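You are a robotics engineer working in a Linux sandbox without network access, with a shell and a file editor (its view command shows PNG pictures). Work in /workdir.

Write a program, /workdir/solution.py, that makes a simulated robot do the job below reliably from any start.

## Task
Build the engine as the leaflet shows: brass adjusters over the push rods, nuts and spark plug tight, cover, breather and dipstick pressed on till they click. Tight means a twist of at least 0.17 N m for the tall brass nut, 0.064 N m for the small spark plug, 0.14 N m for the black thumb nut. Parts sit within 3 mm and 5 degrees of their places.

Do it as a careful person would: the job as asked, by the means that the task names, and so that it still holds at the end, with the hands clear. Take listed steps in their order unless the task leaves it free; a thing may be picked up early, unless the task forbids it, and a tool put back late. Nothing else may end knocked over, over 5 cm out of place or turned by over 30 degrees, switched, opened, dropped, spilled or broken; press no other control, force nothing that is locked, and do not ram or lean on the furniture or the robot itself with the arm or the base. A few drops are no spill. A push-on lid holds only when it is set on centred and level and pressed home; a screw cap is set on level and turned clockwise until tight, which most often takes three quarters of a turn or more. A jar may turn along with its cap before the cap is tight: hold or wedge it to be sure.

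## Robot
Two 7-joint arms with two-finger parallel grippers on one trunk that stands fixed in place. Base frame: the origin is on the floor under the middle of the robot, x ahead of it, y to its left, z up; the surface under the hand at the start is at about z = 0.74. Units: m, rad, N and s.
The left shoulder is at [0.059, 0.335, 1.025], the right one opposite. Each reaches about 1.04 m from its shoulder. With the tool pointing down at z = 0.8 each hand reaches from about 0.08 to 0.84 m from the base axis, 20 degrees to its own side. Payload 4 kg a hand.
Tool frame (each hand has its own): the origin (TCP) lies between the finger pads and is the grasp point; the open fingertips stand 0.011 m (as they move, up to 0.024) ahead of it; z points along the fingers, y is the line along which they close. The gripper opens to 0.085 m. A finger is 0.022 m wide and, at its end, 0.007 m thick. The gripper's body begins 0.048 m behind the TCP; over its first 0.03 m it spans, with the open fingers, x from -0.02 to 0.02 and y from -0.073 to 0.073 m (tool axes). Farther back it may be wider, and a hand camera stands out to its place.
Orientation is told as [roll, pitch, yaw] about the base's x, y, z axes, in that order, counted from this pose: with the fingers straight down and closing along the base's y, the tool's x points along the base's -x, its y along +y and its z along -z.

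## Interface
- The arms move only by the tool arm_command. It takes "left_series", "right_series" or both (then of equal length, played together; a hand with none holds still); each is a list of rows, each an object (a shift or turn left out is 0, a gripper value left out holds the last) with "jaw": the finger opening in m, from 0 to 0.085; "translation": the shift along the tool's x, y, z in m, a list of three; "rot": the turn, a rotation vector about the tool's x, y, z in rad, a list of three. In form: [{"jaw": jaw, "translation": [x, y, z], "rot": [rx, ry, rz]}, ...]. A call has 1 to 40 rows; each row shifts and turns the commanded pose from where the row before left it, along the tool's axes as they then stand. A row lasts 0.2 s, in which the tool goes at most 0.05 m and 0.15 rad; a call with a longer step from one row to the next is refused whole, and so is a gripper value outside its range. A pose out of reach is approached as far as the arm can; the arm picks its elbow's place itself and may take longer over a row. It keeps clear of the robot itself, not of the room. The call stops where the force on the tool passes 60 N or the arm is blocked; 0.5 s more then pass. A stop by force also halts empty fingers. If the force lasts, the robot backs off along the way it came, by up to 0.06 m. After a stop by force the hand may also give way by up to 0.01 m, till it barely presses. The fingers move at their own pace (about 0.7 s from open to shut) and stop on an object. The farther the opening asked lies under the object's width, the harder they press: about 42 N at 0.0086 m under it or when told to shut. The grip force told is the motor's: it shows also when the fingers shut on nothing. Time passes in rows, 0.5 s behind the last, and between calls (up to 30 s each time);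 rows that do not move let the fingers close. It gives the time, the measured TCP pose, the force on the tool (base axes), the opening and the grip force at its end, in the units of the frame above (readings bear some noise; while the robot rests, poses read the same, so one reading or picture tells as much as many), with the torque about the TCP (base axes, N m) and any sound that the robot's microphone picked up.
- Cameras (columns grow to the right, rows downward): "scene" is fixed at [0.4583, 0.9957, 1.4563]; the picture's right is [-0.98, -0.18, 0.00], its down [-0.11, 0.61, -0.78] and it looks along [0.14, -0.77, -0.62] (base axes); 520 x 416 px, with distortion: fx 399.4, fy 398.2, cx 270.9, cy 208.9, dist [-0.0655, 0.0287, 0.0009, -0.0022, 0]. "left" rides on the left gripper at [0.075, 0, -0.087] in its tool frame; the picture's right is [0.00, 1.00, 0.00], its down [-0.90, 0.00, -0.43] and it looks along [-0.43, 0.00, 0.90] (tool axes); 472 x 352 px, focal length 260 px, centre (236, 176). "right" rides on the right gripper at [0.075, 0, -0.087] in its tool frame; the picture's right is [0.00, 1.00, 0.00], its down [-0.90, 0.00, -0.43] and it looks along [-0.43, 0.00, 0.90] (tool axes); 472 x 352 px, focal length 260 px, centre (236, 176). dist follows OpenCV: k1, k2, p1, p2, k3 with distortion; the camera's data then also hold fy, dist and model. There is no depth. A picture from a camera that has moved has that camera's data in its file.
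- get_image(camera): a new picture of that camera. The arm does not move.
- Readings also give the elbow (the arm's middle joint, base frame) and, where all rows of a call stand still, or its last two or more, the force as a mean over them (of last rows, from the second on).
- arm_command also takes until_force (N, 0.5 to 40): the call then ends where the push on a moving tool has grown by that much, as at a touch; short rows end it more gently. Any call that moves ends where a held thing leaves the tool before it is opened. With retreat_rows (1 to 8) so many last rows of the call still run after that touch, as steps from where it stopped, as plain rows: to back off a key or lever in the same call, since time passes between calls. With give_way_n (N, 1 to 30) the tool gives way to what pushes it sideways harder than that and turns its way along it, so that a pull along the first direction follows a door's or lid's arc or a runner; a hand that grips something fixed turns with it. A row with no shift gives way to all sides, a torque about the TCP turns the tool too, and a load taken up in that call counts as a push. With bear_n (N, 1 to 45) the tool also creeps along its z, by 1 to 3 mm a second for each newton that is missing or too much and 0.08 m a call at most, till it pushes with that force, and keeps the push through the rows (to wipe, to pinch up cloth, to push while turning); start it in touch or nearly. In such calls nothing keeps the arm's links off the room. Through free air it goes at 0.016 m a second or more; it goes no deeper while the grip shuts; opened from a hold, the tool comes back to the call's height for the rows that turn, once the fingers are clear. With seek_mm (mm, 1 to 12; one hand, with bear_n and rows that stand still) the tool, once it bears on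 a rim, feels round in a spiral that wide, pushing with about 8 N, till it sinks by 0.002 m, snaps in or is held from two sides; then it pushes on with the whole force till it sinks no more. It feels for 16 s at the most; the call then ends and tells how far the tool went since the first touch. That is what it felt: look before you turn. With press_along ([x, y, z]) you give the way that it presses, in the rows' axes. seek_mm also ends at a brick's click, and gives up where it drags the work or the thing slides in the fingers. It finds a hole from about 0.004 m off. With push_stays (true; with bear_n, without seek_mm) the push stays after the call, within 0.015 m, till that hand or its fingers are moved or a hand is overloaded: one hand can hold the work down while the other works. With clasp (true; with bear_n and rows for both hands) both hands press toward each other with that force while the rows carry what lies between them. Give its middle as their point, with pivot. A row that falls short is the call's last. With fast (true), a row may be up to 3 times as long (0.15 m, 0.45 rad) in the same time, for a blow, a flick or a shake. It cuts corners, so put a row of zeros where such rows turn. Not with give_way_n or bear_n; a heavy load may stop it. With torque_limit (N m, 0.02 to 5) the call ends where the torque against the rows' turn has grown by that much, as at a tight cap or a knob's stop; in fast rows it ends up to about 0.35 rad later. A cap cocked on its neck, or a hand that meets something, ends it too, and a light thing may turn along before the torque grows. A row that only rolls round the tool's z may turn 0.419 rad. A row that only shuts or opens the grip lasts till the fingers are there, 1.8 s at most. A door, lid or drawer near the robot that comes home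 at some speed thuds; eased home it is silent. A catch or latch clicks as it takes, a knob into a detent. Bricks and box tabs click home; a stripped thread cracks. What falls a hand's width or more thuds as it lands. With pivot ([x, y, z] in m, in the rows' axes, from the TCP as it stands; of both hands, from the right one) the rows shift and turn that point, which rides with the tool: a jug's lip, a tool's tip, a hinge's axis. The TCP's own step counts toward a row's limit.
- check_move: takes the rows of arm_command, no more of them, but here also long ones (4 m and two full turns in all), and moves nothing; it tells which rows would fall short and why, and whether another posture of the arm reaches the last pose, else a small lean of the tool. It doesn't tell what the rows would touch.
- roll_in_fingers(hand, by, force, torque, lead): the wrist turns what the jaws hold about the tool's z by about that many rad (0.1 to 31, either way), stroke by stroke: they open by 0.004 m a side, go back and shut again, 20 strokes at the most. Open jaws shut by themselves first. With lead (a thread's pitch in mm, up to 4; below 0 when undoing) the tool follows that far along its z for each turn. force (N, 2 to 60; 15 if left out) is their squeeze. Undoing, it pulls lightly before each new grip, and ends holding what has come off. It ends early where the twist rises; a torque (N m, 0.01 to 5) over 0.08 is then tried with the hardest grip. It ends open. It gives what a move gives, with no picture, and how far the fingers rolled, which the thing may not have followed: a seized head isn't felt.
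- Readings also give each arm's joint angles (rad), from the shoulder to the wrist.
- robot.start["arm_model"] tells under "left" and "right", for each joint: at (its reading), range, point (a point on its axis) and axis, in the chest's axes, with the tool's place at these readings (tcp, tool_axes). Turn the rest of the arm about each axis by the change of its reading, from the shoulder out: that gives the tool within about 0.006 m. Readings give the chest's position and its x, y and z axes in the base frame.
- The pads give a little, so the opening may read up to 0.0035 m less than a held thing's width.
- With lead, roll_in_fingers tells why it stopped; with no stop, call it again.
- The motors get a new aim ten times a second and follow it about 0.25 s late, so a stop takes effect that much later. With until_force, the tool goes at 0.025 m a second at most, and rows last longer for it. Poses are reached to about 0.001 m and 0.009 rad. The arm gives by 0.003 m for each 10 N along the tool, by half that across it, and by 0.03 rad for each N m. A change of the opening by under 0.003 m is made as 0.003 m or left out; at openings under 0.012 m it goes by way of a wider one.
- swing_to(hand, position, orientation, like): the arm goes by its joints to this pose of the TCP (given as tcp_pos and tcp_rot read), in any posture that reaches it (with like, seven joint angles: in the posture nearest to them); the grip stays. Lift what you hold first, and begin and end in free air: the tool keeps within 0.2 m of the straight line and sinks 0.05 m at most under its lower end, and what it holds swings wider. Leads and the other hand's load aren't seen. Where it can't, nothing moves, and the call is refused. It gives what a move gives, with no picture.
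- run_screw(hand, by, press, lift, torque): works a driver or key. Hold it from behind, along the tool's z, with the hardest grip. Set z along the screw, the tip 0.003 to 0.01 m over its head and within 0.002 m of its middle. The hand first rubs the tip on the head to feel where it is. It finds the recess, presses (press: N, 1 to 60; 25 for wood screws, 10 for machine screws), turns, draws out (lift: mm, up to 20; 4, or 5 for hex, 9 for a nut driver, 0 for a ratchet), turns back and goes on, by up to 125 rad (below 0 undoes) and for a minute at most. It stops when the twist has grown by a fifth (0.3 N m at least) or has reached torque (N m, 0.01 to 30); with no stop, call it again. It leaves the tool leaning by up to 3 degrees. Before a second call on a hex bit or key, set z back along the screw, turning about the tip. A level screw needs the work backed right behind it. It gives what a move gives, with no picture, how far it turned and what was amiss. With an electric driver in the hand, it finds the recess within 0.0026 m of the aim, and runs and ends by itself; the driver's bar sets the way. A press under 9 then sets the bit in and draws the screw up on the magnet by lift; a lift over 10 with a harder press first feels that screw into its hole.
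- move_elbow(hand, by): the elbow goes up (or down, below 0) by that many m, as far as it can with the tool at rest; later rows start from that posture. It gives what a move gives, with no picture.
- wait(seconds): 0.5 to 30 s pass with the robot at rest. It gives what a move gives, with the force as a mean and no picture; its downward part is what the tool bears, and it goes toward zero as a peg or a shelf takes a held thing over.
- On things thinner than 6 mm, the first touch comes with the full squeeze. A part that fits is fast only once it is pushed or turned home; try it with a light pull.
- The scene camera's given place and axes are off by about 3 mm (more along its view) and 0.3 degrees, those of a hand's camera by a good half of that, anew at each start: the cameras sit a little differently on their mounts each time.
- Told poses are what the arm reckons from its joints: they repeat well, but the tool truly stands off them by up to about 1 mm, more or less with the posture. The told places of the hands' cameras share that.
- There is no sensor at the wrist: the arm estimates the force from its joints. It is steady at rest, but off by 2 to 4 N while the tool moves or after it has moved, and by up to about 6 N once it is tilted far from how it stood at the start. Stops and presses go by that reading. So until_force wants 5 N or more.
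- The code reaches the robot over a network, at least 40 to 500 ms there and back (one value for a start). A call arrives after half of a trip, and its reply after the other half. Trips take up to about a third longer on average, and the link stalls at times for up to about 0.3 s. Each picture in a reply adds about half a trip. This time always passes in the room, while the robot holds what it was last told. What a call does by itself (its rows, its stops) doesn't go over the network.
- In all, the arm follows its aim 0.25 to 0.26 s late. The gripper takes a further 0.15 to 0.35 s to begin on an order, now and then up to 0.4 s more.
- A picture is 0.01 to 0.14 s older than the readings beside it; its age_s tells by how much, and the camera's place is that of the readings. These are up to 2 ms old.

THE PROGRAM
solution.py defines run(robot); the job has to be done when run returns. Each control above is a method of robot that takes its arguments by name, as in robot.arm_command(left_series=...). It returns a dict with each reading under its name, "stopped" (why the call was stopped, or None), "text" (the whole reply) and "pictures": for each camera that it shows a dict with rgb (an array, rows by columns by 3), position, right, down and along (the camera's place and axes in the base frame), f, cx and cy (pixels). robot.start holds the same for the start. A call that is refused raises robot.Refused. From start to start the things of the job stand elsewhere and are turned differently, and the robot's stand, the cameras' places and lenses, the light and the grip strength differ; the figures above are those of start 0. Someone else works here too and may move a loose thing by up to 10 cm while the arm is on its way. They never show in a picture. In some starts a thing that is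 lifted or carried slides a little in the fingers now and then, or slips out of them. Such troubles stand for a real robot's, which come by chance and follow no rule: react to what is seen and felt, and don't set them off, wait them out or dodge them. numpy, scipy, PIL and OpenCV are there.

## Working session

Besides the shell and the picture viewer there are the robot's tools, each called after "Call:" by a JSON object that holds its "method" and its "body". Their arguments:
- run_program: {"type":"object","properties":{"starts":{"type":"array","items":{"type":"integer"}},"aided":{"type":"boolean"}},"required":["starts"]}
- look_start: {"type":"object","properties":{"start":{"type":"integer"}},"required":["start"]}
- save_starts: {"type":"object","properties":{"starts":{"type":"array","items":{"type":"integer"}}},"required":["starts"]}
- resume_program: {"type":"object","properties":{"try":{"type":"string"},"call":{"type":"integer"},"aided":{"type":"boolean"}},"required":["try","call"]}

Start 0 reads:
t: 0.0
left_tcp_pos: [0.4188, 0.1897, 1.1118]
left_tcp_rot: [0.0, 0.0, 0.0]
left_contact_force: [0.0, 0.0, 0.0]
left_wrist_torque: [0.0, 0.0, 0.0]
left_grip_width: 0.0851
left_grasp_force: 0.0
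left_joint angles: [-0.117, 0.22, -0.623, 1.443, 0.127, 1.52, 2.641]
left_elbow: [0.1471, 0.347, 1.4358]
right_tcp_pos: [0.428, -0.1689, 1.1533]
right_tcp_rot: [0.0, 0.0, 0.0]
right_contact_force: [0.0, 0.0, 0.0]
right_wrist_torque: [0.0, 0.0, 0.0]
right_grip_width: 0.0851
right_grasp_force: 0.1
right_joint angles: [-0.016, 0.26, -0.595, 1.258, 0.147, 1.665, 2.59]
right_elbow: [0.165, -0.3379, 1.4321]
chest position: [0.0, -0.0001, 1.0247]
chest axes: [[1.0, -0.0002, 0.0], [0.0002, 1.0, 0.0], [0.0, 0.0, 1.0]]
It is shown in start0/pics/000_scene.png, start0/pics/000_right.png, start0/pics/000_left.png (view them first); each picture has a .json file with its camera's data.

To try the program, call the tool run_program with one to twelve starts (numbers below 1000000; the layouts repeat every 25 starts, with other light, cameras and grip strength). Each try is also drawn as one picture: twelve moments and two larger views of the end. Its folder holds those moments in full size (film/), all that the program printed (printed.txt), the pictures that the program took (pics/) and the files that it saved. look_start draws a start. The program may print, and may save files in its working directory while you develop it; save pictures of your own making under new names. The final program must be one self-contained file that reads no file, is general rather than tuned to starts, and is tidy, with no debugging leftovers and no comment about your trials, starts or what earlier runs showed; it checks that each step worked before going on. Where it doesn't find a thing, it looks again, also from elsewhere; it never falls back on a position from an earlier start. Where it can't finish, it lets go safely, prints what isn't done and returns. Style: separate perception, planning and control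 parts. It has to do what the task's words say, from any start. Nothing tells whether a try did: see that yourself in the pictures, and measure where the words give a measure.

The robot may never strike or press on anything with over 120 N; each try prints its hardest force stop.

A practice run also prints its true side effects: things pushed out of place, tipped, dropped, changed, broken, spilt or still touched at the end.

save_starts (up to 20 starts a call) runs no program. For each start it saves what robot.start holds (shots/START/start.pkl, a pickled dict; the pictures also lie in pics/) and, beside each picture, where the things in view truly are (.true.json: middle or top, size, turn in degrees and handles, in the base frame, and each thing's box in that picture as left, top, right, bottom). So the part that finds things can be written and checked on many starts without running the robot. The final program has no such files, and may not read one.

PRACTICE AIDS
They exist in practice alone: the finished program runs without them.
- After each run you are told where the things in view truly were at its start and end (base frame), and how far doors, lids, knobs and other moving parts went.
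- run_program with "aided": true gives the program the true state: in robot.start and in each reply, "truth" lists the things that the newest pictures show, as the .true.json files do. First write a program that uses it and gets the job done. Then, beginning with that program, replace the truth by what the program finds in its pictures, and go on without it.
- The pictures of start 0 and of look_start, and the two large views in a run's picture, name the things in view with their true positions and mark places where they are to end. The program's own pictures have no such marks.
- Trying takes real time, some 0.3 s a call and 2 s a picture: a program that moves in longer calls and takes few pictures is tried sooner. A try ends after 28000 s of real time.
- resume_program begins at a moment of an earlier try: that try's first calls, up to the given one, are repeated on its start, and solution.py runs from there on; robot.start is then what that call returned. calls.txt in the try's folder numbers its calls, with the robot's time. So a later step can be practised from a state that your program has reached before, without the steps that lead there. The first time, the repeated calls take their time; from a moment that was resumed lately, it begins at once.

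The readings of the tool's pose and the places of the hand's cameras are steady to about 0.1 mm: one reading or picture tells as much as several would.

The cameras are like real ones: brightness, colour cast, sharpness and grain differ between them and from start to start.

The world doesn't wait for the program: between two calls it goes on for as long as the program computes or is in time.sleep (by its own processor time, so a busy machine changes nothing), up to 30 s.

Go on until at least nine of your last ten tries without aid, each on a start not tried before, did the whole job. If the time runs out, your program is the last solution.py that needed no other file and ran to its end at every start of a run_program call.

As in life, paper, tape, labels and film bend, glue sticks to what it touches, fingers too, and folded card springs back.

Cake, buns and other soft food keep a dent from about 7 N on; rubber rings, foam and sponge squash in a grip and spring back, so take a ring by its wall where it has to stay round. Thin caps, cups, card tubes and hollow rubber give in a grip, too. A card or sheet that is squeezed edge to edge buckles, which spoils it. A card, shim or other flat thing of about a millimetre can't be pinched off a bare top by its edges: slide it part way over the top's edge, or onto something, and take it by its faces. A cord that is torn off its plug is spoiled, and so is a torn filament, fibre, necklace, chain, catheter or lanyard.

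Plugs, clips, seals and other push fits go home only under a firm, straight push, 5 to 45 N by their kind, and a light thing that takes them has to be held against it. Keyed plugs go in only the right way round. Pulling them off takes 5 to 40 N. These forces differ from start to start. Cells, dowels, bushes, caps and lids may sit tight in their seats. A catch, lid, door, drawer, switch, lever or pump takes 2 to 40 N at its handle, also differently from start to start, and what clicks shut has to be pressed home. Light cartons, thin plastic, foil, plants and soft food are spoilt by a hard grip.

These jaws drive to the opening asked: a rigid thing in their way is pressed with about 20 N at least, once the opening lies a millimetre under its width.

```bash
cd /workdir; ls -laR . | head -50; cat start0/pics/*.json | head -150; nproc; free -g; python3 -c "import cv2, scipy, numpy; print(cv2.__version__, scipy.__version__, numpy.__version__)"; python3 --version
```

```text
.:
total 16
drwxr-xr-x  4 agent agent 4096 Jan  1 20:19 .
drwxr-xr-x 22 root  root  4096 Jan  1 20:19 ..
drwxr-xr-x  2 agent agent 4096 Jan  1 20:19 pics
drwxr-xr-x  3 agent agent 4096 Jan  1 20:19 start0

./pics:
total 8
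drwxr-xr-x 2 agent agent 4096 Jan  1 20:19 .
drwxr-xr-x 4 agent agent 4096 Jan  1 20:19 ..

./start0:
total 12
drwxr-xr-x 3 agent agent 4096 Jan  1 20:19 .
drwxr-xr-x 4 agent agent 4096 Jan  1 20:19 ..
drwxr-xr-x 2 agent agent 4096 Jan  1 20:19 pics

./start0/pics:
total 776
drwxr-xr-x 2 agent agent   4096 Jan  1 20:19 .
drwxr-xr-x 3 agent agent   4096 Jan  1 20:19 ..
-rw-r--r-- 1 agent agent    194 Jan  1  1970 000_left.json
-rw-r--r-- 1 agent agent 256950 Jan  1  1970 000_left.png
-rw-r--r-- 1 agent agent    195 Jan  1  1970 000_right.json
-rw-r--r-- 1 agent agent 213611 Jan  1  1970 000_right.png
-rw-r--r-- 1 agent agent    277 Jan  1  1970 000_scene.json
-rw-r--r-- 1 agent agent 298915 Jan  1  1970 000_scene.png
{"position": [0.3447, 0.1901, 1.1999], "right": [0.0007, 1.0, 0.0009], "down": [0.9027, -0.0009, 0.4303], "along": [0.4303, 0.0005, -0.9027], "f": 260.3, "cx": 236.0, "cy": 176.0, "age_s": 0.03}{"position": [0.3525, -0.1674, 1.2401], "right": [0.0005, 1.0, 0.0007], "down": [0.9025, -0.0007, 0.4306], "along": [0.4306, 0.0005, -0.9025], "f": 260.3, "cx": 236.0, "cy": 176.0, "age_s": 0.04}{"position": [0.4583, 0.9957, 1.4563], "right": [-0.9834, -0.1813, 0.0], "down": [-0.1126, 0.6107, -0.7838], "along": [0.1421, -0.7708, -0.621], "f": 399.4, "cx": 270.9, "cy": 208.9, "fy": 398.2, "dist": [-0.0655, 0.0287, 0.0009, -0.0022, 0], "model": "radial", "age_s": 0.047}2
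               total        used        free      shared  buff/cache   available
Mem:               3           0           3           0           0           3
Swap:              0           0           0
4.12.0 1.16.1 2.3.5
Python 3.13.15
```

View /workdir/start0/pics/000_scene.png

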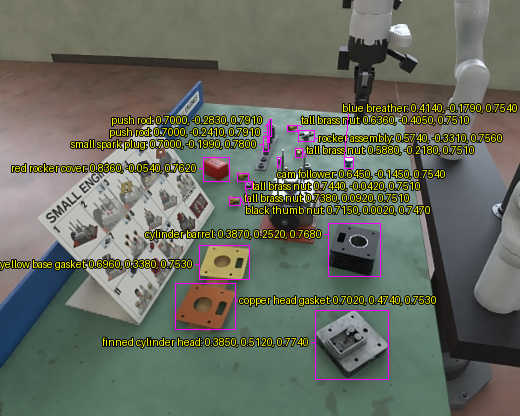

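View /workdir/start0/pics/000_left.png

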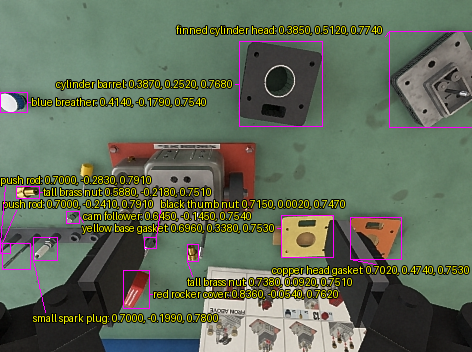

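View /workdir/start0/pics/000_right.png

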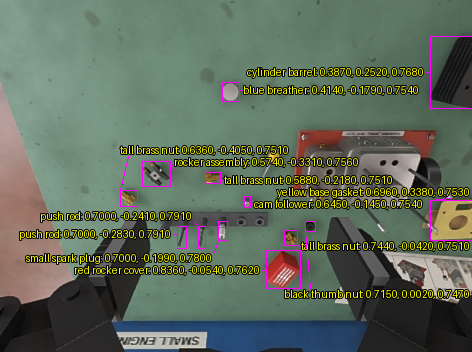

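Call:
{"method": "save_starts", "body": {"starts": [0,1,2,3,4,5,6,7,8,9,10,11]}}

```text
shots/0: start.pkl, pics/000_scene.true.json, pics/000_right.true.json, pics/000_left.true.json
shots/1: start.pkl, pics/000_scene.true.json, pics/000_right.true.json, pics/000_left.true.json
shots/2: start.pkl, pics/000_scene.true.json, pics/000_right.true.json, pics/000_left.true.json
shots/3: start.pkl, pics/000_scene.true.json, pics/000_right.true.json, pics/000_left.true.json
shots/4: start.pkl, pics/000_scene.true.json, pics/000_right.true.json, pics/000_left.true.json
shots/5: start.pkl, pics/000_scene.true.json, pics/000_right.true.json, pics/000_left.true.json
shots/6: start.pkl, pics/000_scene.true.json, pics/000_right.true.json, pics/000_left.true.json
shots/7: start.pkl, pics/000_scene.true.json, pics/000_right.true.json, pics/000_left.true.json
shots/8: start.pkl, pics/000_scene.true.json, pics/000_right.true.json, pics/000_left.true.json
shots/9: start.pkl, pics/000_scene.true.json, pics/000_right.true.json, pics/000_left.true.json
shots/10: start.pkl, pics/000_scene.true.json, pics/000_right.true.json, pics/000_left.true.json
shots/11: start.pkl, pics/000_scene.true.json, pics/000_right.true.json, pics/000_left.true.json
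```

Call:
{"method": "look_start", "body": {"start": 1}}

```text
t: 0.0
left_tcp_pos: [0.4448, 0.1145, 1.1194]
left_tcp_rot: [0.002, 0.002, 0.0]
left_contact_force: [0.0, 0.0, 0.0]
left_wrist_torque: [0.0, 0.0, 0.0]
left_grip_width: 0.0851
left_grasp_force: 0.1
left_joint angles: [0.185, 0.349, -0.496, 1.241, 0.162, 1.593, 2.491]
left_elbow: [0.2, 0.31, 1.4209]
right_tcp_pos: [0.4212, -0.1846, 1.1104]
right_tcp_rot: [0.002, 0.002, -0.002]
right_contact_force: [0.0, 0.0, 0.0]
right_wrist_torque: [0.0, 0.0, 0.0]
right_grip_width: 0.0851
right_grasp_force: 0.0
right_joint angles: [-0.251, 0.272, -0.848, 1.429, 0.202, 1.531, 2.553]
right_elbow: [0.1631, -0.3639, 1.431]
chest position: [-0.0, -0.0, 1.0248]
chest axes: [[1.0, -0.0002, 0.0], [0.0002, 1.0, 0.0], [0.0, 0.0, 1.0]]
pictures: runs/002_start1/pics/000_scene.png, runs/002_start1/pics/000_right.png, runs/002_start1/pics/000_left.png
```

```bash
cd /workdir; python3 -c "
import json
d=json.load(open('shots/0/pics/000_scene.true.json'))
print(json.dumps(d)[:9000])
import pickle
s=pickle.load(open('shots/0/start.pkl','rb'))
for k,v in s.items():
    if k not in ('pictures',): print(k, repr(v)[:1500])
print({k:{a:(b if a!='rgb' else b.shape) for a,b in v.items()} for k,v in s['pictures'].items()})
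"; ls shots/0/pics
```

```text
{"time_s": 0.0, "things": [{"name": "cam follower", "centre": [0.645, -0.145, 0.754], "size": [0.012, 0.012, 0.028], "yaw": 8.0, "tilt": 0, "foot_top_z": [0.74, 0.768], "box": [277, 157, 280, 166]}, {"name": "push rod", "centre": [0.7, -0.241, 0.791], "size": [0.006, 0.006, 0.092], "yaw": -90.0, "tilt": 0, "foot_top_z": [0.745, 0.837], "box": [267, 124, 269, 142]}, {"name": "push rod", "centre": [0.7, -0.283, 0.791], "size": [0.006, 0.006, 0.092], "yaw": -90.0, "tilt": 0, "foot_top_z": [0.745, 0.837], "box": [269, 119, 271, 136]}, {"name": "yellow base gasket", "centre": [0.696, 0.338, 0.753], "size": [0.104, 0.106, 0.002], "yaw": -87.0, "tilt": 0, "foot_top_z": [0.752, 0.753], "box": [199, 245, 249, 279]}, {"name": "cylinder barrel", "centre": [0.387, 0.252, 0.768], "size": [0.104, 0.106, 0.056], "yaw": 81.0, "tilt": 0, "foot_top_z": [0.74, 0.796], "box": [328, 223, 380, 276]}, {"name": "copper head gasket", "centre": [0.702, 0.474, 0.753], "size": [0.104, 0.106, 0.002], "yaw": -94.0, "tilt": 0, "foot_top_z": [0.752, 0.753], "box": [175, 283, 235, 329]}, {"name": "finned cylinder head", "centre": [0.385, 0.512, 0.774], "size": [0.104, 0.106, 0.069], "yaw": 133.0, "tilt": 0, "foot_top_z": [0.74, 0.809], "box": [315, 310, 388, 379]}, {"name": "rocker assembly", "centre": [0.574, -0.331, 0.756], "size": [0.029, 0.049, 0.032], "yaw": -54.0, "tilt": 0, "foot_top_z": [0.74, 0.772], "box": [298, 130, 314, 141]}, {"name": "tall brass nut", "centre": [0.588, -0.218, 0.751], "size": [0.022, 0.022, 0.03], "yaw": 94.0, "tilt": 90, "foot_top_z": [0.74, 0.762], "box": [295, 148, 302, 157]}, {"name": "tall brass nut", "centre": [0.744, -0.042, 0.751], "size": [0.022, 0.022, 0.03], "yaw": -145.0, "tilt": 90, "foot_top_z": [0.74, 0.762], "box": [237, 173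, 248, 181]}, {"name": "tall brass nut", "centre": [0.636, -0.405, 0.751], "size": [0.022, 0.022, 0.03], "yaw": -138.0, "tilt": 90, "foot_top_z": [0.74, 0.762], "box": [287, 125, 297, 131]}, {"name": "tall brass nut", "centre": [0.738, 0.092, 0.751], "size": [0.022, 0.022, 0.03], "yaw": -175.0, "tilt": 90, "foot_top_z": [0.74, 0.762], "box": [229, 197, 240, 205]}, {"name": "small spark plug", "centre": [0.7, -0.199, 0.78], "size": [0.018, 0.016, 0.066], "yaw": -90.0, "tilt": 0, "foot_top_z": [0.747, 0.813], "box": [263, 136, 268, 151]}, {"name": "black thumb nut", "centre": [0.715, 0.002, 0.747], "size": [0.021, 0.021, 0.014], "yaw": -7.0, "tilt": 0, "foot_top_z": [0.74, 0.754], "box": [245, 181, 252, 188]}, {"name": "red rocker cover", "centre": [0.836, -0.054, 0.762], "size": [0.048, 0.072, 0.044], "yaw": 60.0, "tilt": 0, "foot_top_z": [0.74, 0.784], "box": [203, 157, 229, 181]}, {"name": "blue breather", "centre": [0.414, -0.179, 0.754], "size": [0.029, 0.029, 0.029], "yaw": -19.0, "tilt": 0, "foot_top_z": [0.74, 0.769], "box": [344, 157, 353, 168]}]}
stopped None
text 't: 0.0\nleft_tcp_pos: [0.4188, 0.1897, 1.1118]\nleft_tcp_rot: [0.0, 0.0, 0.0]\nleft_contact_force: [0.0, 0.0, 0.0]\nleft_wrist_torque: [0.0, 0.0, 0.0]\nleft_grip_width: 0.0851\nleft_grasp_force: 0.0\nleft_joint angles: [-0.117, 0.22, -0.623, 1.443, 0.127, 1.52, 2.641]\nleft_elbow: [0.1471, 0.347, 1.4358]\nright_tcp_pos: [0.428, -0.1689, 1.1533]\nright_tcp_rot: [0.0, 0.0, 0.0]\nright_contact_force: [0.0, 0.0, 0.0]\nright_wrist_torque: [0.0, 0.0, 0.0]\nright_grip_width: 0.0851\nright_grasp_force: 0.1\nright_joint angles: [-0.016, 0.26, -0.595, 1.258, 0.147, 1.665, 2.59]\nright_elbow: [0.165, -0.3379, 1.4321]\nchest position: [0.0, -0.0001, 1.0247]\nchest axes: [[1.0, -0.0002, 0.0], [0.0002, 1.0, 0.0], [0.0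, 0.0, 1.0]]'
t 0.0
left_tcp_pos [0.4188, 0.1897, 1.1118]
left_tcp_rot [0.0, 0.0, 0.0]
left_contact_force [0.0, 0.0, 0.0]
left_wrist_torque [0.0, 0.0, 0.0]
left_grip_width 0.0851
left_grasp_force 0.0
left_joint angles [-0.117, 0.22, -0.623, 1.443, 0.127, 1.52, 2.641]
left_elbow [0.1471, 0.347, 1.4358]
right_tcp_pos [0.428, -0.1689, 1.1533]
right_tcp_rot [0.0, 0.0, 0.0]
right_contact_force [0.0, 0.0, 0.0]
right_wrist_torque [0.0, 0.0, 0.0]
right_grip_width 0.0851
right_grasp_force 0.1
right_joint angles [-0.016, 0.26, -0.595, 1.258, 0.147, 1.665, 2.59]
right_elbow [0.165, -0.3379, 1.4321]
chest position [0.0, -0.0001, 1.0247]
chest axes [[1.0, -0.0002, 0.0], [0.0002, 1.0, 0.0], [0.0, 0.0, 1.0]]
arm_model {'left': {'at': [-0.11624, 0.21921, -0.62273, 1.44321, 0.12723, 1.51983, 2.64033], 'range': [[-3.05433, 3.05433], [-2.19911, 2.19911], [-3.05433, 3.05433], [0.03491, 2.53073], [-3.05433, 3.05433], [-2.04204, 2.04204], [-3.05433, 3.05433]], 'point': [[0.06, 0.33, -0.1284], [0.0594, 0.3353, 0.0], [0.1041, 0.347, 0.2053], [0.1465, 0.3467, 0.4115], [0.326, 0.2411, 0.4017], [0.4187, 0.1901, 0.3963], [0.4186, 0.1899, 0.2288]], 'axis': [[0.0, 0.0, -1.0], [-0.116, 0.9933, 0.0], [0.216, 0.0252, 0.9761], [0.4712, 0.8729, -0.1268], [0.8757, -0.4801, -0.051], [0.4808, 0.8768, 0.0], [-0.0001, 0.0, -1.0]], 'slides': [False, False, False, False, False, False, False], 'tcp': [0.4186, 0.1899, 0.0868], 'tool_axes': [[-1.0, 0.0003, 0.0001], [0.0003, 1.0, 0.0], [-0.0001, 0.0, -1.0]]}, 'right': {'at': [-0.01501, 0.26023, -0.59533, 1.25926, 0.14573, 1.66435, 2.59077], 'range': [[-3.05433, 3.05433], [-2.19911, 2.19911], [-3.05433, 3.05433], [0.03491, 2.53073], [-3.05433, 3.05433], [-2.04204, 2.04204], [-3.05433, 3.05433]], 'point': [[0.06, -0.33, -0.1284], [0.0599, -0.3354, 0.0], [0.1139, -0.3426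, 0.2033], [0.1647, -0.338, 0.4075], [0.3381, -0.2241, 0.4279], [0.4279, -0.1687, 0.4378], [0.4278, -0.1686, 0.2704]], 'axis': [[0.0, 0.0, 1.0], [0.015, 0.9999, 0.0], [-0.2572, 0.0039, -0.9663], [-0.5295, 0.836, 0.1443], [-0.8483, -0.5212, -0.0935], [-0.5234, 0.8521, -0.0004], [-0.0003, 0.0003, 1.0]], 'slides': [False, False, False, False, False, False, False], 'tcp': [0.4279, -0.1687, 0.1283], 'tool_axes':
{'scene': {'position': array([0.4583, 0.9957, 1.4563]), 'right': array([-0.9834, -0.1813,  0.    ]), 'down': array([-0.1126,  0.6107, -0.7838]), 'along': array([ 0.1421, -0.7708, -0.621 ]), 'f': 399.4, 'cx': 270.9, 'cy': 208.9, 'fy': 398.2, 'dist': array([-0.0655,  0.0287,  0.0009, -0.0022,  0.    ]), 'model': 'radial', 'age_s': 0.047, 'rgb': (416, 520, 3)}, 'right': {'position': array([ 0.3525, -0.1674,  1.2401]), 'right': array([5.e-04, 1.e+00, 7.e-04]), 'down': array([ 9.025e-01, -7.000e-04,  4.306e-01]), 'along': array([ 4.306e-01,  5.000e-04, -9.025e-01]), 'f': 260.3, 'cx': 236.0, 'cy': 176.0, 'age_s': 0.04, 'rgb': (352, 472, 3)}, 'left': {'position': array([0.3447, 0.1901, 1.1999]), 'right': array([7.e-04, 1.e+00, 9.e-04]), 'down': array([ 9.027e-01, -9.000e-04,  4.303e-01]), 'along': array([ 4.303e-01,  5.000e-04, -9.027e-01]), 'f': 260.3, 'cx': 236.0, 'cy': 176.0, 'age_s': 0.03, 'rgb': (352, 472, 3)}}
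000_left.json
000_left.png
000_left.true.json
000_right.json
000_right.png
000_right.true.json
000_scene.json
000_scene.png
000_scene.true.json
```

View /workdir/runs/002_start1/pics/000_scene.png

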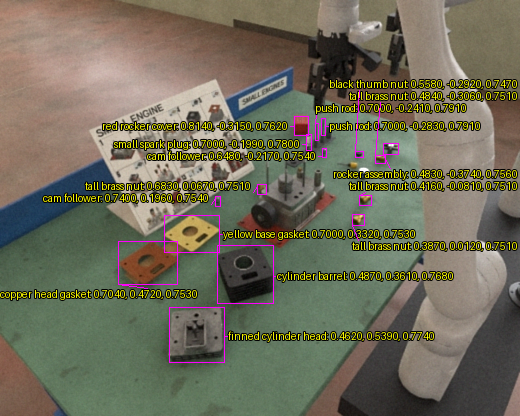

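```bash
cd /workdir; cat > listtruth.py <<'E'
import json,sys,pickle
for s in sys.argv[1:]:
    things={}
    for c in ['scene','left','right']:
        for t in json.load(open(f'shots/{s}/pics/000_{c}.true.json'))['things']:
            things[(t['name'],tuple(t['centre']))]=t
    st=pickle.load(open(f'shots/{s}/start.pkl','rb'))
    print('== start',s,'scene cam',st['pictures']['scene']['position'],st['pictures']['scene']['f'],st['pictures']['left']['f'],st['pictures']['right']['f'], st['chest position'])
    for k in sorted(things):
        t=things[k]
        print('  ',t['name'],t['centre'],t['size'],t['yaw'],t['tilt'],t['foot_top_z'],{a:b for a,b in t.items() if a not in('name','centre','size','yaw','tilt','foot_top_z','box')} or '')
E
python3 listtruth.py 0 1 2 3 4
python3 -c "
from PIL import Image
import pickle
ims=[Image.fromarray(pickle.load(open(f'shots/{s}/start.pkl','rb'))['pictures']['scene']['rgb']) for s in range(12)]
W=Image.new('RGB',(520*3,416*4))
for i,m in enumerate(ims): W.paste(m,((i%3)*520,(i//3)*416))
W.save('/tmp/scenes.png')
"
```

```text
== start 0 scene cam [0.4583 0.9957 1.4563] 399.4 260.3 260.3 [0.0, -0.0001, 1.0247]
   black thumb nut [0.715, 0.002, 0.747] [0.021, 0.021, 0.014] -7.0 0 [0.74, 0.754] 
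   blue breather [0.414, -0.179, 0.754] [0.029, 0.029, 0.029] -19.0 0 [0.74, 0.769] 
   cam follower [0.645, -0.145, 0.754] [0.012, 0.012, 0.028] 8.0 0 [0.74, 0.768] 
   copper head gasket [0.702, 0.474, 0.753] [0.104, 0.106, 0.002] -94.0 0 [0.752, 0.753] 
   cylinder barrel [0.387, 0.252, 0.768] [0.104, 0.106, 0.056] 81.0 0 [0.74, 0.796] 
   finned cylinder head [0.385, 0.512, 0.774] [0.104, 0.106, 0.069] 133.0 0 [0.74, 0.809] 
   push rod [0.7, -0.283, 0.791] [0.006, 0.006, 0.092] -90.0 0 [0.745, 0.837] 
   push rod [0.7, -0.241, 0.791] [0.006, 0.006, 0.092] -90.0 0 [0.745, 0.837] 
   red rocker cover [0.836, -0.054, 0.762] [0.048, 0.072, 0.044] 60.0 0 [0.74, 0.784] 
   rocker assembly [0.574, -0.331, 0.756] [0.029, 0.049, 0.032] -54.0 0 [0.74, 0.772] 
   small spark plug [0.7, -0.199, 0.78] [0.018, 0.016, 0.066] -90.0 0 [0.747, 0.813] 
   tall brass nut [0.588, -0.218, 0.751] [0.022, 0.022, 0.03] 94.0 90 [0.74, 0.762] 
   tall brass nut [0.636, -0.405, 0.751] [0.022, 0.022, 0.03] -138.0 90 [0.74, 0.762] 
   tall brass nut [0.738, 0.092, 0.751] [0.022, 0.022, 0.03] -175.0 90 [0.74, 0.762] 
   tall brass nut [0.744, -0.042, 0.751] [0.022, 0.022, 0.03] -145.0 90 [0.74, 0.762] 
   yellow base gasket [0.696, 0.338, 0.753] [0.104, 0.106, 0.002] -87.0 0 [0.752, 0.753] 
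== start 1 scene cam [0.0256 0.8337 1.4919] 420.7 260.3 260.3 [-0.0, -0.0, 1.0248]
   black thumb nut [0.558, -0.292, 0.747] [0.021, 0.021, 0.014] -102.0 0 [0.74, 0.754] 
   cam follower [0.648, -0.217, 0.754] [0.012, 0.012, 0.028] 9.0 0 [0.74, 0.768] 
   cam follower [0.74, 0.196, 0.754] [0.012, 0.012, 0.028] -102.0 0 [0.74, 0.768] 
   copper head gasket [0.704, 0.472, 0.753] [0.104, 0.106, 0.002] -91.0 0 [0.752, 0.753] 
   cylinder barrel [0.487, 0.361, 0.768] [0.104, 0.106, 0.056] -121.0 0 [0.74, 0.796] 
   finned cylinder head [0.462, 0.539, 0.774] [0.104, 0.106, 0.069] -134.0 0 [0.74, 0.809] 
   push rod [0.7, -0.283, 0.791] [0.006, 0.006, 0.092] -90.0 0 [0.745, 0.837] 
   push rod [0.7, -0.241, 0.791] [0.006, 0.006, 0.092] -90.0 0 [0.745, 0.837] 
   red rocker cover [0.814, -0.315, 0.762] [0.048, 0.072, 0.044] -142.0 0 [0.74, 0.784] 
   rocker assembly [0.483, -0.374, 0.756] [0.029, 0.049, 0.032] -62.0 0 [0.74, 0.772] 
   small spark plug [0.7, -0.199, 0.78] [0.018, 0.016, 0.066] -90.0 0 [0.747, 0.813] 
   tall brass nut [0.387, 0.012, 0.751] [0.022, 0.022, 0.03] -93.0 90 [0.74, 0.762] 
   tall brass nut [0.416, -0.081, 0.751] [0.022, 0.022, 0.03] -108.0 90 [0.74, 0.762] 
   tall brass nut [0.484, -0.306, 0.751] [0.022, 0.022, 0.03] 19.0 90 [0.74, 0.762] 
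   tall brass nut [0.683, 0.067, 0.751] [0.022, 0.022, 0.03] -27.0 90 [0.74, 0.762] 
   yellow base gasket [0.7, 0.332, 0.753] [0.104, 0.106, 0.002] -88.0 0 [0.752, 0.753] 
== start 2 scene cam [0.4417 0.7912 1.6969] 396.3 260.3 260.3 [-0.0002, -0.0, 1.0248]
   black thumb nut [0.592, -0.302, 0.747] [0.021, 0.021, 0.014] 74.0 0 [0.74, 0.754] 
   cam follower [0.511, -0.269, 0.754] [0.012, 0.012, 0.028] 109.0 0 [0.74, 0.768] 
   cam follower [0.803, -0.062, 0.754] [0.012, 0.012, 0.028] -166.0 0 [0.74, 0.768] 
   copper head gasket [0.75, 0.418, 0.753] [0.104, 0.106, 0.002] -93.0 0 [0.752, 0.753] 
   cylinder barrel [0.549, 0.309, 0.768] [0.104, 0.106, 0.056] 88.0 0 [0.74, 0.796] 
   finned cylinder head [0.558, 0.472, 0.774] [0.104, 0.106, 0.069] -98.0 0 [0.74, 0.809] 
   push rod [0.75, -0.333, 0.791] [0.006, 0.006, 0.092] -90.0 0 [0.745, 0.837] 
   push rod [0.75, -0.291, 0.791] [0.006, 0.006, 0.092] -90.0 0 [0.745, 0.837] 
   red rocker cover [0.902, -0.37, 0.762] [0.048, 0.072, 0.044] -19.0 0 [0.74, 0.784] 
   rocker assembly [0.551, -0.158, 0.756] [0.029, 0.049, 0.032] 129.0 0 [0.74, 0.772] 
   small spark plug [0.75, -0.249, 0.78] [0.018, 0.016, 0.066] -90.0 0 [0.747, 0.813] 
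   tall brass nut [0.487, -0.121, 0.751] [0.022, 0.022, 0.03] -4.0 90 [0.74, 0.762] 
   tall brass nut [0.524, -0.062, 0.751] [0.022, 0.022, 0.03] 5.0 90 [0.74, 0.762] 
   tall brass nut [0.545, -0.404, 0.751] [0.022, 0.022, 0.03] 136.0 90 [0.74, 0.762] 
   tall brass nut [0.683, -0.318, 0.751] [0.022, 0.022, 0.03] 153.0 90 [0.74, 0.762] 
   yellow base gasket [0.75, 0.282, 0.753] [0.104, 0.106, 0.002] -88.0 0 [0.752, 0.753] 
== start 3 scene cam [0.1169 1.1129 1.7874] 534.6 260.3 260.3 [0.0001, -0.0001, 1.0248]
   black thumb nut [0.684, 0.156, 0.747] [0.021, 0.021, 0.014] -87.0 0 [0.74, 0.754] 
   cam follower [0.583, -0.114, 0.754] [0.012, 0.012, 0.028] 90.0 0 [0.74, 0.768] 
   cam follower [0.696, 0.021, 0.754] [0.012, 0.012, 0.028] -128.0 0 [0.74, 0.768] 
   copper head gasket [0.7, 0.468, 0.753] [0.104, 0.106, 0.002] -93.0 0 [0.752, 0.753] 
   cylinder barrel [0.498, 0.316, 0.768] [0.104, 0.106, 0.056] -101.0 0 [0.74, 0.796] 
   finned cylinder head [0.441, 0.52, 0.774] [0.104, 0.106, 0.069] 123.0 0 [0.74, 0.809] 
   push rod [0.7, -0.283, 0.791] [0.006, 0.006, 0.092] -90.0 0 [0.745, 0.837] 
   push rod [0.7, -0.241, 0.791] [0.006, 0.006, 0.092] -90.0 0 [0.745, 0.837] 
   red rocker cover [0.735, -0.435, 0.762] [0.048, 0.072, 0.044] 110.0 0 [0.74, 0.784] 
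   rocker assembly [0.372, -0.094, 0.756] [0.029, 0.049, 0.032] -29.0 0 [0.74, 0.772] 
   small spark plug [0.7, -0.199, 0.78] [0.018, 0.016, 0.066] -90.0 0 [0.747, 0.813] 
   tall brass nut [0.423, 0.116, 0.751] [0.022, 0.022, 0.03] -144.0 90 [0.74, 0.762] 
   tall brass nut [0.571, -0.169, 0.751] [0.022, 0.022, 0.03] 78.0 90 [0.74, 0.762] 
   tall brass nut [0.749, -0.242, 0.751] [0.022, 0.022, 0.03] -47.0 90 [0.74, 0.762] 
   tall brass nut [0.784, -0.022, 0.751] [0.022, 0.022, 0.03] 18.0 90 [0.74, 0.762] 
   yellow base gasket [0.7, 0.332, 0.753] [0.104, 0.106, 0.002] -88.0 0 [0.752, 0.753] 
== start 4 scene cam [0.2195 0.9186 1.4409] 428.4 260.3 260.3 [-0.0, -0.0001, 1.0247]
   black thumb nut [0.449, 0.09, 0.747] [0.021, 0.021, 0.014] -152.0 0 [0.74, 0.754] 
   cam follower [0.485, -0.022, 0.754] [0.012, 0.012, 0.028] -90.0 0 [0.74, 0.768] 
   cam follower [0.657, -0.052, 0.754] [0.012, 0.012, 0.028] -143.0 0 [0.74, 0.768] 
   copper head gasket [0.755, 0.525, 0.753] [0.104, 0.106, 0.002] -93.0 0 [0.752, 0.753] 
   cylinder barrel [0.599, 0.353, 0.768] [0.104, 0.106, 0.056] -153.0 0 [0.74, 0.796] 
   finned cylinder head [0.6, 0.548, 0.774] [0.104, 0.106, 0.069] -123.0 0 [0.74, 0.809] 
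   push rod [0.75, -0.233, 0.791] [0.006, 0.006, 0.092] -90.0 0 [0.745, 0.837] 
   push rod [0.75, -0.191, 0.791] [0.006, 0.006, 0.092] -90.0 0 [0.745, 0.837] 
   red rocker cover [0.514, -0.215, 0.762] [0.048, 0.072, 0.044] -164.0 0 [0.74, 0.784] 
   rocker assembly [0.579, -0.128, 0.756] [0.029, 0.049, 0.032] -141.0 0 [0.74, 0.772] 
   small spark plug [0.75, -0.149, 0.78] [0.018, 0.016, 0.066] -90.0 0 [0.747, 0.813] 
   tall brass nut [0.365, -0.12, 0.751] [0.022, 0.022, 0.03] 131.0 90 [0.74, 0.762] 
   tall brass nut [0.436, -0.322, 0.751] [0.022, 0.022, 0.03] 62.0 90 [0.74, 0.762] 
   tall brass nut [0.624, -0.281, 0.751] [0.022, 0.022, 0.03] -129.0 90 [0.74, 0.762] 
   tall brass nut [0.792, 0.093, 0.751] [0.022, 0.022, 0.03] 41.0 90 [0.74, 0.762] 
   yellow base gasket [0.75, 0.382, 0.753] [0.104, 0.106, 0.002] -88.0 0 [0.752, 0.753] 
```

View /tmp/scenes.png

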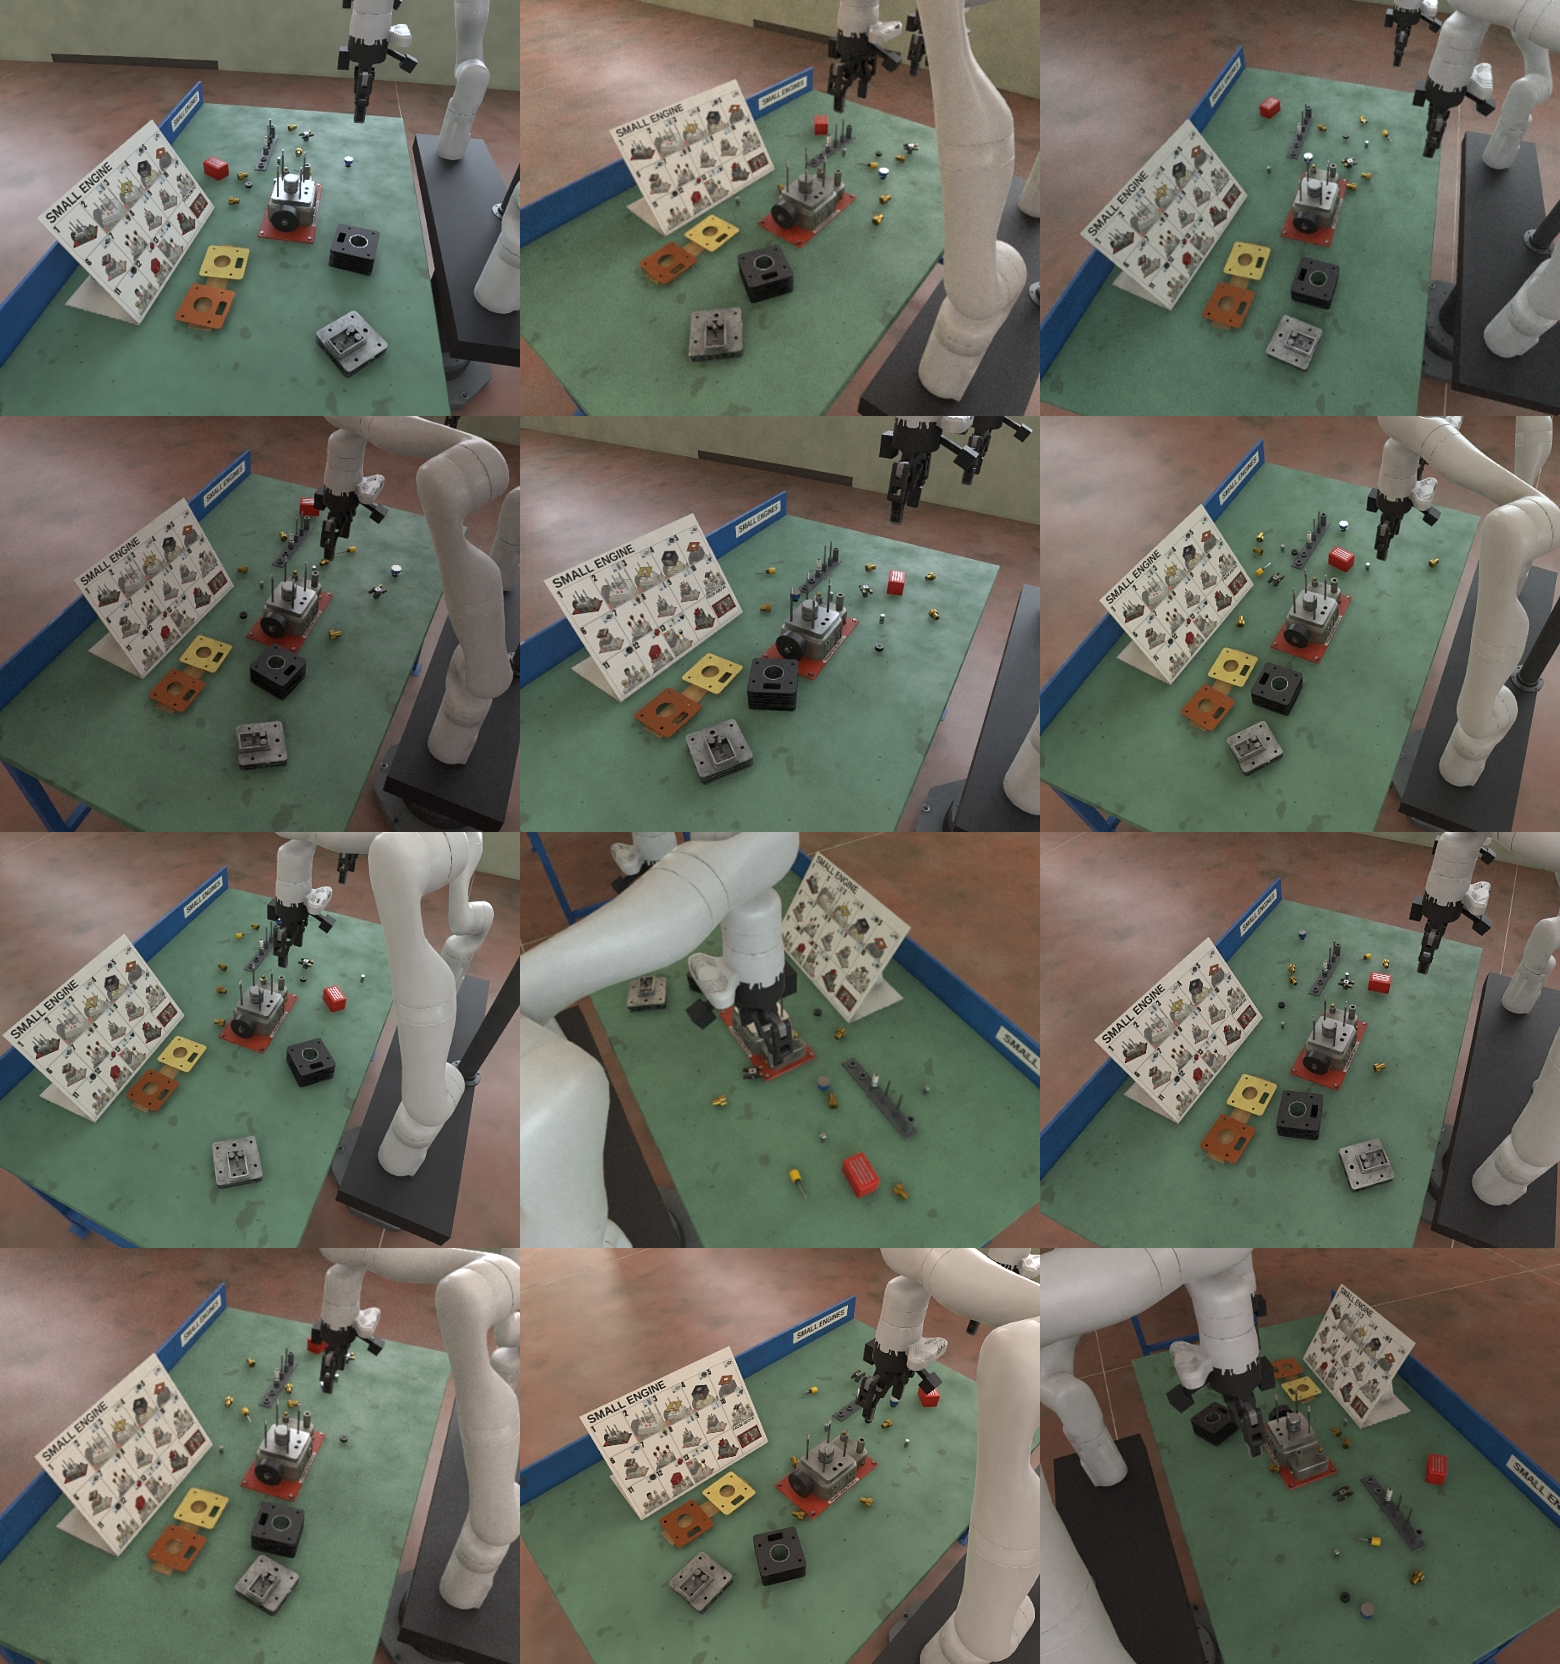

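```bash
cd /workdir; cat > /tmp/a.py <<'E'
import pickle,numpy as np,cv2
s=pickle.load(open('shots/0/start.pkl','rb'))
def ray(p,u,v):
    if 'dist' in p:
        K=np.array([[p['f'],0,p['cx']],[0,p['fy'],p['cy']],[0,0,1]])
        x,y=cv2.undistortPoints(np.array([[[u,v]]],float),K,p['dist'])[0,0]
    else: x,y=(u-p['cx'])/p['f'],(v-p['cy'])/p['f']
    return p['right']*x+p['down']*y+p['along']
def onz(p,u,v,z):
    d=ray(p,u,v); return p['position']+d*(z-p['position'][2])/d[2]
p=s['pictures']['scene']
for uv in [(138,323),(215,207),(66,304),(258,240),(313,244),(321,184),(205,103),(404,118),(450,415)]: print(uv,onz(p,*uv,.74))
for z in [.85,.9,.95]:
  for uv in [(38,218),(152,121)]: print(uv,onz(p,*uv,z))
E
python3 /tmp/a.py; python3 listtruth.py 5 6 7 8 9 10 11 | grep -E "==|rod|dip|breather|gasket"
```

```text
(138, 323) [0.82973932 0.54499986 0.74      ]
(215, 207) [0.78361268 0.12726195 0.74      ]
(66, 304) [1.01182175 0.52894035 0.74      ]
(258, 240) [0.63160239 0.24262805 0.74      ]
(313, 244) [0.48767346 0.2318029  0.74      ]
(321, 184) [ 0.49026156 -0.04624665  0.74      ]
(205, 103) [ 1.04225615 -0.57925776  0.74      ]
(404, 118) [ 0.1912534  -0.58949722  0.74      ]
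(450, 415) [0.2015783  0.62965549 0.74      ]
(38, 218) [1.14339153 0.37948622 0.85      ]
(152, 121) [ 1.08540324 -0.16163392  0.85      ]
(38, 218) [1.08689379 0.43030378 0.9       ]
(152, 121) [ 1.03368765 -0.06619157  0.9       ]
(38, 218) [1.03039606 0.48112135 0.95      ]
(152, 121) [0.98197206 0.02925078 0.95      ]
== start 5 scene cam [0.1818 0.9745 1.9566] 534.6 260.3 260.3 [-0.0001, 0.0001, 1.0249]
   copper head gasket [0.7, 0.42, 0.753] [0.104, 0.106, 0.002] -99.0 0 [0.752, 0.753] 
   push rod [0.7, -0.333, 0.791] [0.006, 0.006, 0.092] -90.0 0 [0.745, 0.837] 
   push rod [0.7, -0.291, 0.791] [0.006, 0.006, 0.092] -90.0 0 [0.745, 0.837] 
   yellow base gasket [0.7, 0.282, 0.753] [0.104, 0.106, 0.002] -88.0 0 [0.752, 0.753] 
== start 6 scene cam [0.1625 0.841  1.6389] 402.9 260.3 260.3 [-0.0, 0.0001, 1.0248]
   copper head gasket [0.7, 0.418, 0.753] [0.104, 0.106, 0.002] -93.0 0 [0.752, 0.753] 
   push rod [0.7, -0.333, 0.791] [0.006, 0.006, 0.092] -90.0 0 [0.745, 0.837] 
   push rod [0.7, -0.291, 0.791] [0.006, 0.006, 0.092] -90.0 0 [0.745, 0.837] 
   yellow base gasket [0.697, 0.279, 0.753] [0.104, 0.106, 0.002] -90.0 0 [0.752, 0.753] 
== start 7 scene cam [ 0.2201 -0.6107  1.6595] 452.3 260.3 260.3 [-0.0001, 0.0, 1.0248]
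   copper head gasket [0.698, 0.472, 0.753] [0.104, 0.106, 0.002] -95.0 0 [0.752, 0.753] 
   push rod [0.7, -0.283, 0.791] [0.006, 0.006, 0.092] -90.0 0 [0.745, 0.837] 
   push rod [0.7, -0.241, 0.791] [0.006, 0.006, 0.092] -90.0 0 [0.745, 0.837] 
   yellow base gasket [0.7, 0.332, 0.753] [0.104, 0.106, 0.002] -88.0 0 [0.752, 0.753] 
== start 8 scene cam [0.3363 0.7849 1.666 ] 392.8 260.3 260.3 [0.0001, -0.0001, 1.0249]
   copper head gasket [0.694, 0.469, 0.753] [0.104, 0.106, 0.002] -92.0 0 [0.752, 0.753] 
   push rod [0.7, -0.283, 0.791] [0.006, 0.006, 0.092] -90.0 0 [0.745, 0.837] 
   push rod [0.7, -0.241, 0.791] [0.006, 0.006, 0.092] -90.0 0 [0.745, 0.837] 
   yellow base gasket [0.7, 0.332, 0.753] [0.104, 0.106, 0.002] -88.0 0 [0.752, 0.753] 
== start 9 scene cam [0.2202 1.0561 1.7852] 534.6 260.3 260.3 [-0.0, -0.0, 1.0247]
   copper head gasket [0.694, 0.461, 0.753] [0.104, 0.106, 0.002] -93.0 0 [0.752, 0.753] 
   push rod [0.7, -0.283, 0.791] [0.006, 0.006, 0.092] -90.0 0 [0.745, 0.837] 
   push rod [0.7, -0.241, 0.791] [0.006, 0.006, 0.092] -90.0 0 [0.745, 0.837] 
   yellow base gasket [0.695, 0.334, 0.753] [0.104, 0.106, 0.002] -89.0 0 [0.752, 0.753] 
== start 10 scene cam [0.119  0.708  1.6499] 411.4 260.3 260.3 [-0.0, -0.0, 1.0247]
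   copper head gasket [0.7, 0.518, 0.753] [0.104, 0.106, 0.002] -93.0 0 [0.752, 0.753] 
   push rod [0.7, -0.233, 0.791] [0.006, 0.006, 0.092] -90.0 0 [0.745, 0.837] 
   push rod [0.7, -0.191, 0.791] [0.006, 0.006, 0.092] -90.0 0 [0.745, 0.837] 
   yellow base gasket [0.7, 0.382, 0.753] [0.104, 0.106, 0.002] -88.0 0 [0.752, 0.753] 
== start 11 scene cam [ 0.2561 -0.5584  1.579 ] 395.4 260.3 260.3 [0.0001, -0.0, 1.0248]
   copper head gasket [0.7, 0.568, 0.753] [0.104, 0.106, 0.002] -93.0 0 [0.752, 0.753] 
   push rod [0.7, -0.183, 0.791] [0.006, 0.006, 0.092] -90.0 0 [0.745, 0.837] 
   push rod [0.7, -0.141, 0.791] [0.006, 0.006, 0.092] -90.0 0 [0.745, 0.837] 
   yellow base gasket [0.7, 0.432, 0.753] [0.104, 0.106, 0.002] -88.0 0 [0.752, 0.753] 
```

```bash
mkdir -p /workdir/dev && cd /workdir && cat > dev/exlib.py <<'E'
import numpy as np, pickle, time
from scipy.spatial.transform import Rotation as Rot
R0=np.diag([-1.,1,-1])
def rpy2R(r): return Rot.from_euler('xyz',r).as_matrix()@R0
def R2rpy(R): return Rot.from_matrix(R@R0.T).as_euler('xyz')
def down(yaw=0,pitch=0,roll=0): return Rot.from_euler('xyz',[roll,pitch,yaw],degrees=True).as_matrix()@R0
CAMP=np.array([.075,0,-.087]); CAMA=np.array([-.4303,0,.9027])
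class Arm:
    def __init__(s,robot,side):
        s.r=robot; s.side=side; s.upd(robot.start); s.cp=s.p.copy(); s.cR=s.R.copy(); s.jaw=.085
    def upd(s,o):
        s.o=o
        if s.side+'_tcp_pos' in o:
            s.p=np.array(o[s.side+'_tcp_pos']); s.R=rpy2R(o[s.side+'_tcp_rot']); s.f=np.array(o[s.side+'_contact_force']); s.w=o[s.side+'_grip_width']; s.q=o[s.side+'_joint angles']
    def rows(s,p,R,step=.045,rstep=.14,jaw=None,p0=None,R0_=None):
        p0=s.cp if p0 is None else p0; Ra=s.cR if R0_ is None else R0_
        rv=Rot.from_matrix(Ra.T@R).as_rotvec(); d=np.array(p)-p0
        n=max(1,int(np.ceil(max(np.linalg.norm(d)/step,np.linalg.norm(rv)/rstep))))
        out=[]
        for i in range(n):
            Ri=Ra@Rot.from_rotvec(rv*i/n).as_matrix()
            r={'translation':(Ri.T@d/n).tolist(),'rot':(rv/n).tolist()}
            if jaw is not None: r['jaw']=jaw
            out.append(r)
        return out
    def cmd(s,rows,**k):
        o=s.r.arm_command(**{s.side+'_series':rows},**k); s.upd(o); return o
    def go(s,p,R=None,step=.045,jaw=None,verbose=True,**k):
        R=s.cR if R is None else R
        rows=s.rows(p,R,step=step,jaw=jaw)
        for i in range(0,len(rows),40):
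            o=s.cmd(rows[i:i+40],**k)
            if o['stopped']: break
        if o['stopped']: s.cp=s.p.copy(); s.cR=s.R.copy()
        else: s.cp=np.array(p,float); s.cR=R.copy()
        if verbose: print(s.side,'go',np.round(p,4),'err mm',np.round((s.p-p)*1e3,1),'rot',np.round(Rot.from_matrix(s.R@R.T).as_rotvec(),3),'F',s.f,'w',s.w,'q',s.q,'t',o['t'],o['stopped'],list(o.get('pictures',{})))
        return o
    def look(s,target,dist,R,**k):
        p=np.array(target)-R@CAMA*dist-R@CAMP
        return s.go(p,R,**k)
    def pic(s,name=None):
        o=s.r.get_image(camera=s.side); p=o['pictures'][s.side]
        if name: pickle.dump({'pic':p,'p':s.p,'R':s.R,'w':s.w,'truth':o.get('truth')},open(name+'.pkl','wb'))
        return p
E
cat > dev/ex1.py <<'E'
def run(robot):
    L=Arm(robot,'left'); Rr=Arm(robot,'right')
    print(robot.start.get('truth'))
    c=np.array([.883,.328,.868]); u=np.array([-.11,-.994,0]); v=np.array([.497,-.055,.866])
    R=down(-6.3,-34.5)
    o=L.go([.5,.3,1.1],R); print(o['text'])
    L.look(c+v*.0,.36,R); L.pic('leaf_all')
    for j,b in enumerate([.07,0,-.07]):
        for i,a in enumerate([-.13,0,.13][::(1 if j%2==0 else -1)]):
            L.look(c+u*a+v*(b-.02),.17,R); L.pic(f'leaf_{j}_{i}')
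    L.go([.5,.3,1.05],down())
    L.go([.45,.4,1.1],down())
    e=np.array([.56,.095,.83])
    for k,(yaw,pitch,d) in enumerate([(0,25.5,.25),(0,0,.25),(0,-30,.25),(60,-20,.25),(90,-30,.25),(90,0,.25)]):
        Rr.look(e,d,down(yaw,pitch)); Rr.pic(f'eng_{k}')
    o=robot.wait(seconds=.5); print(o['text'])
E
cat dev/exlib.py dev/ex1.py > solution.py
```

```text
(no output)
```

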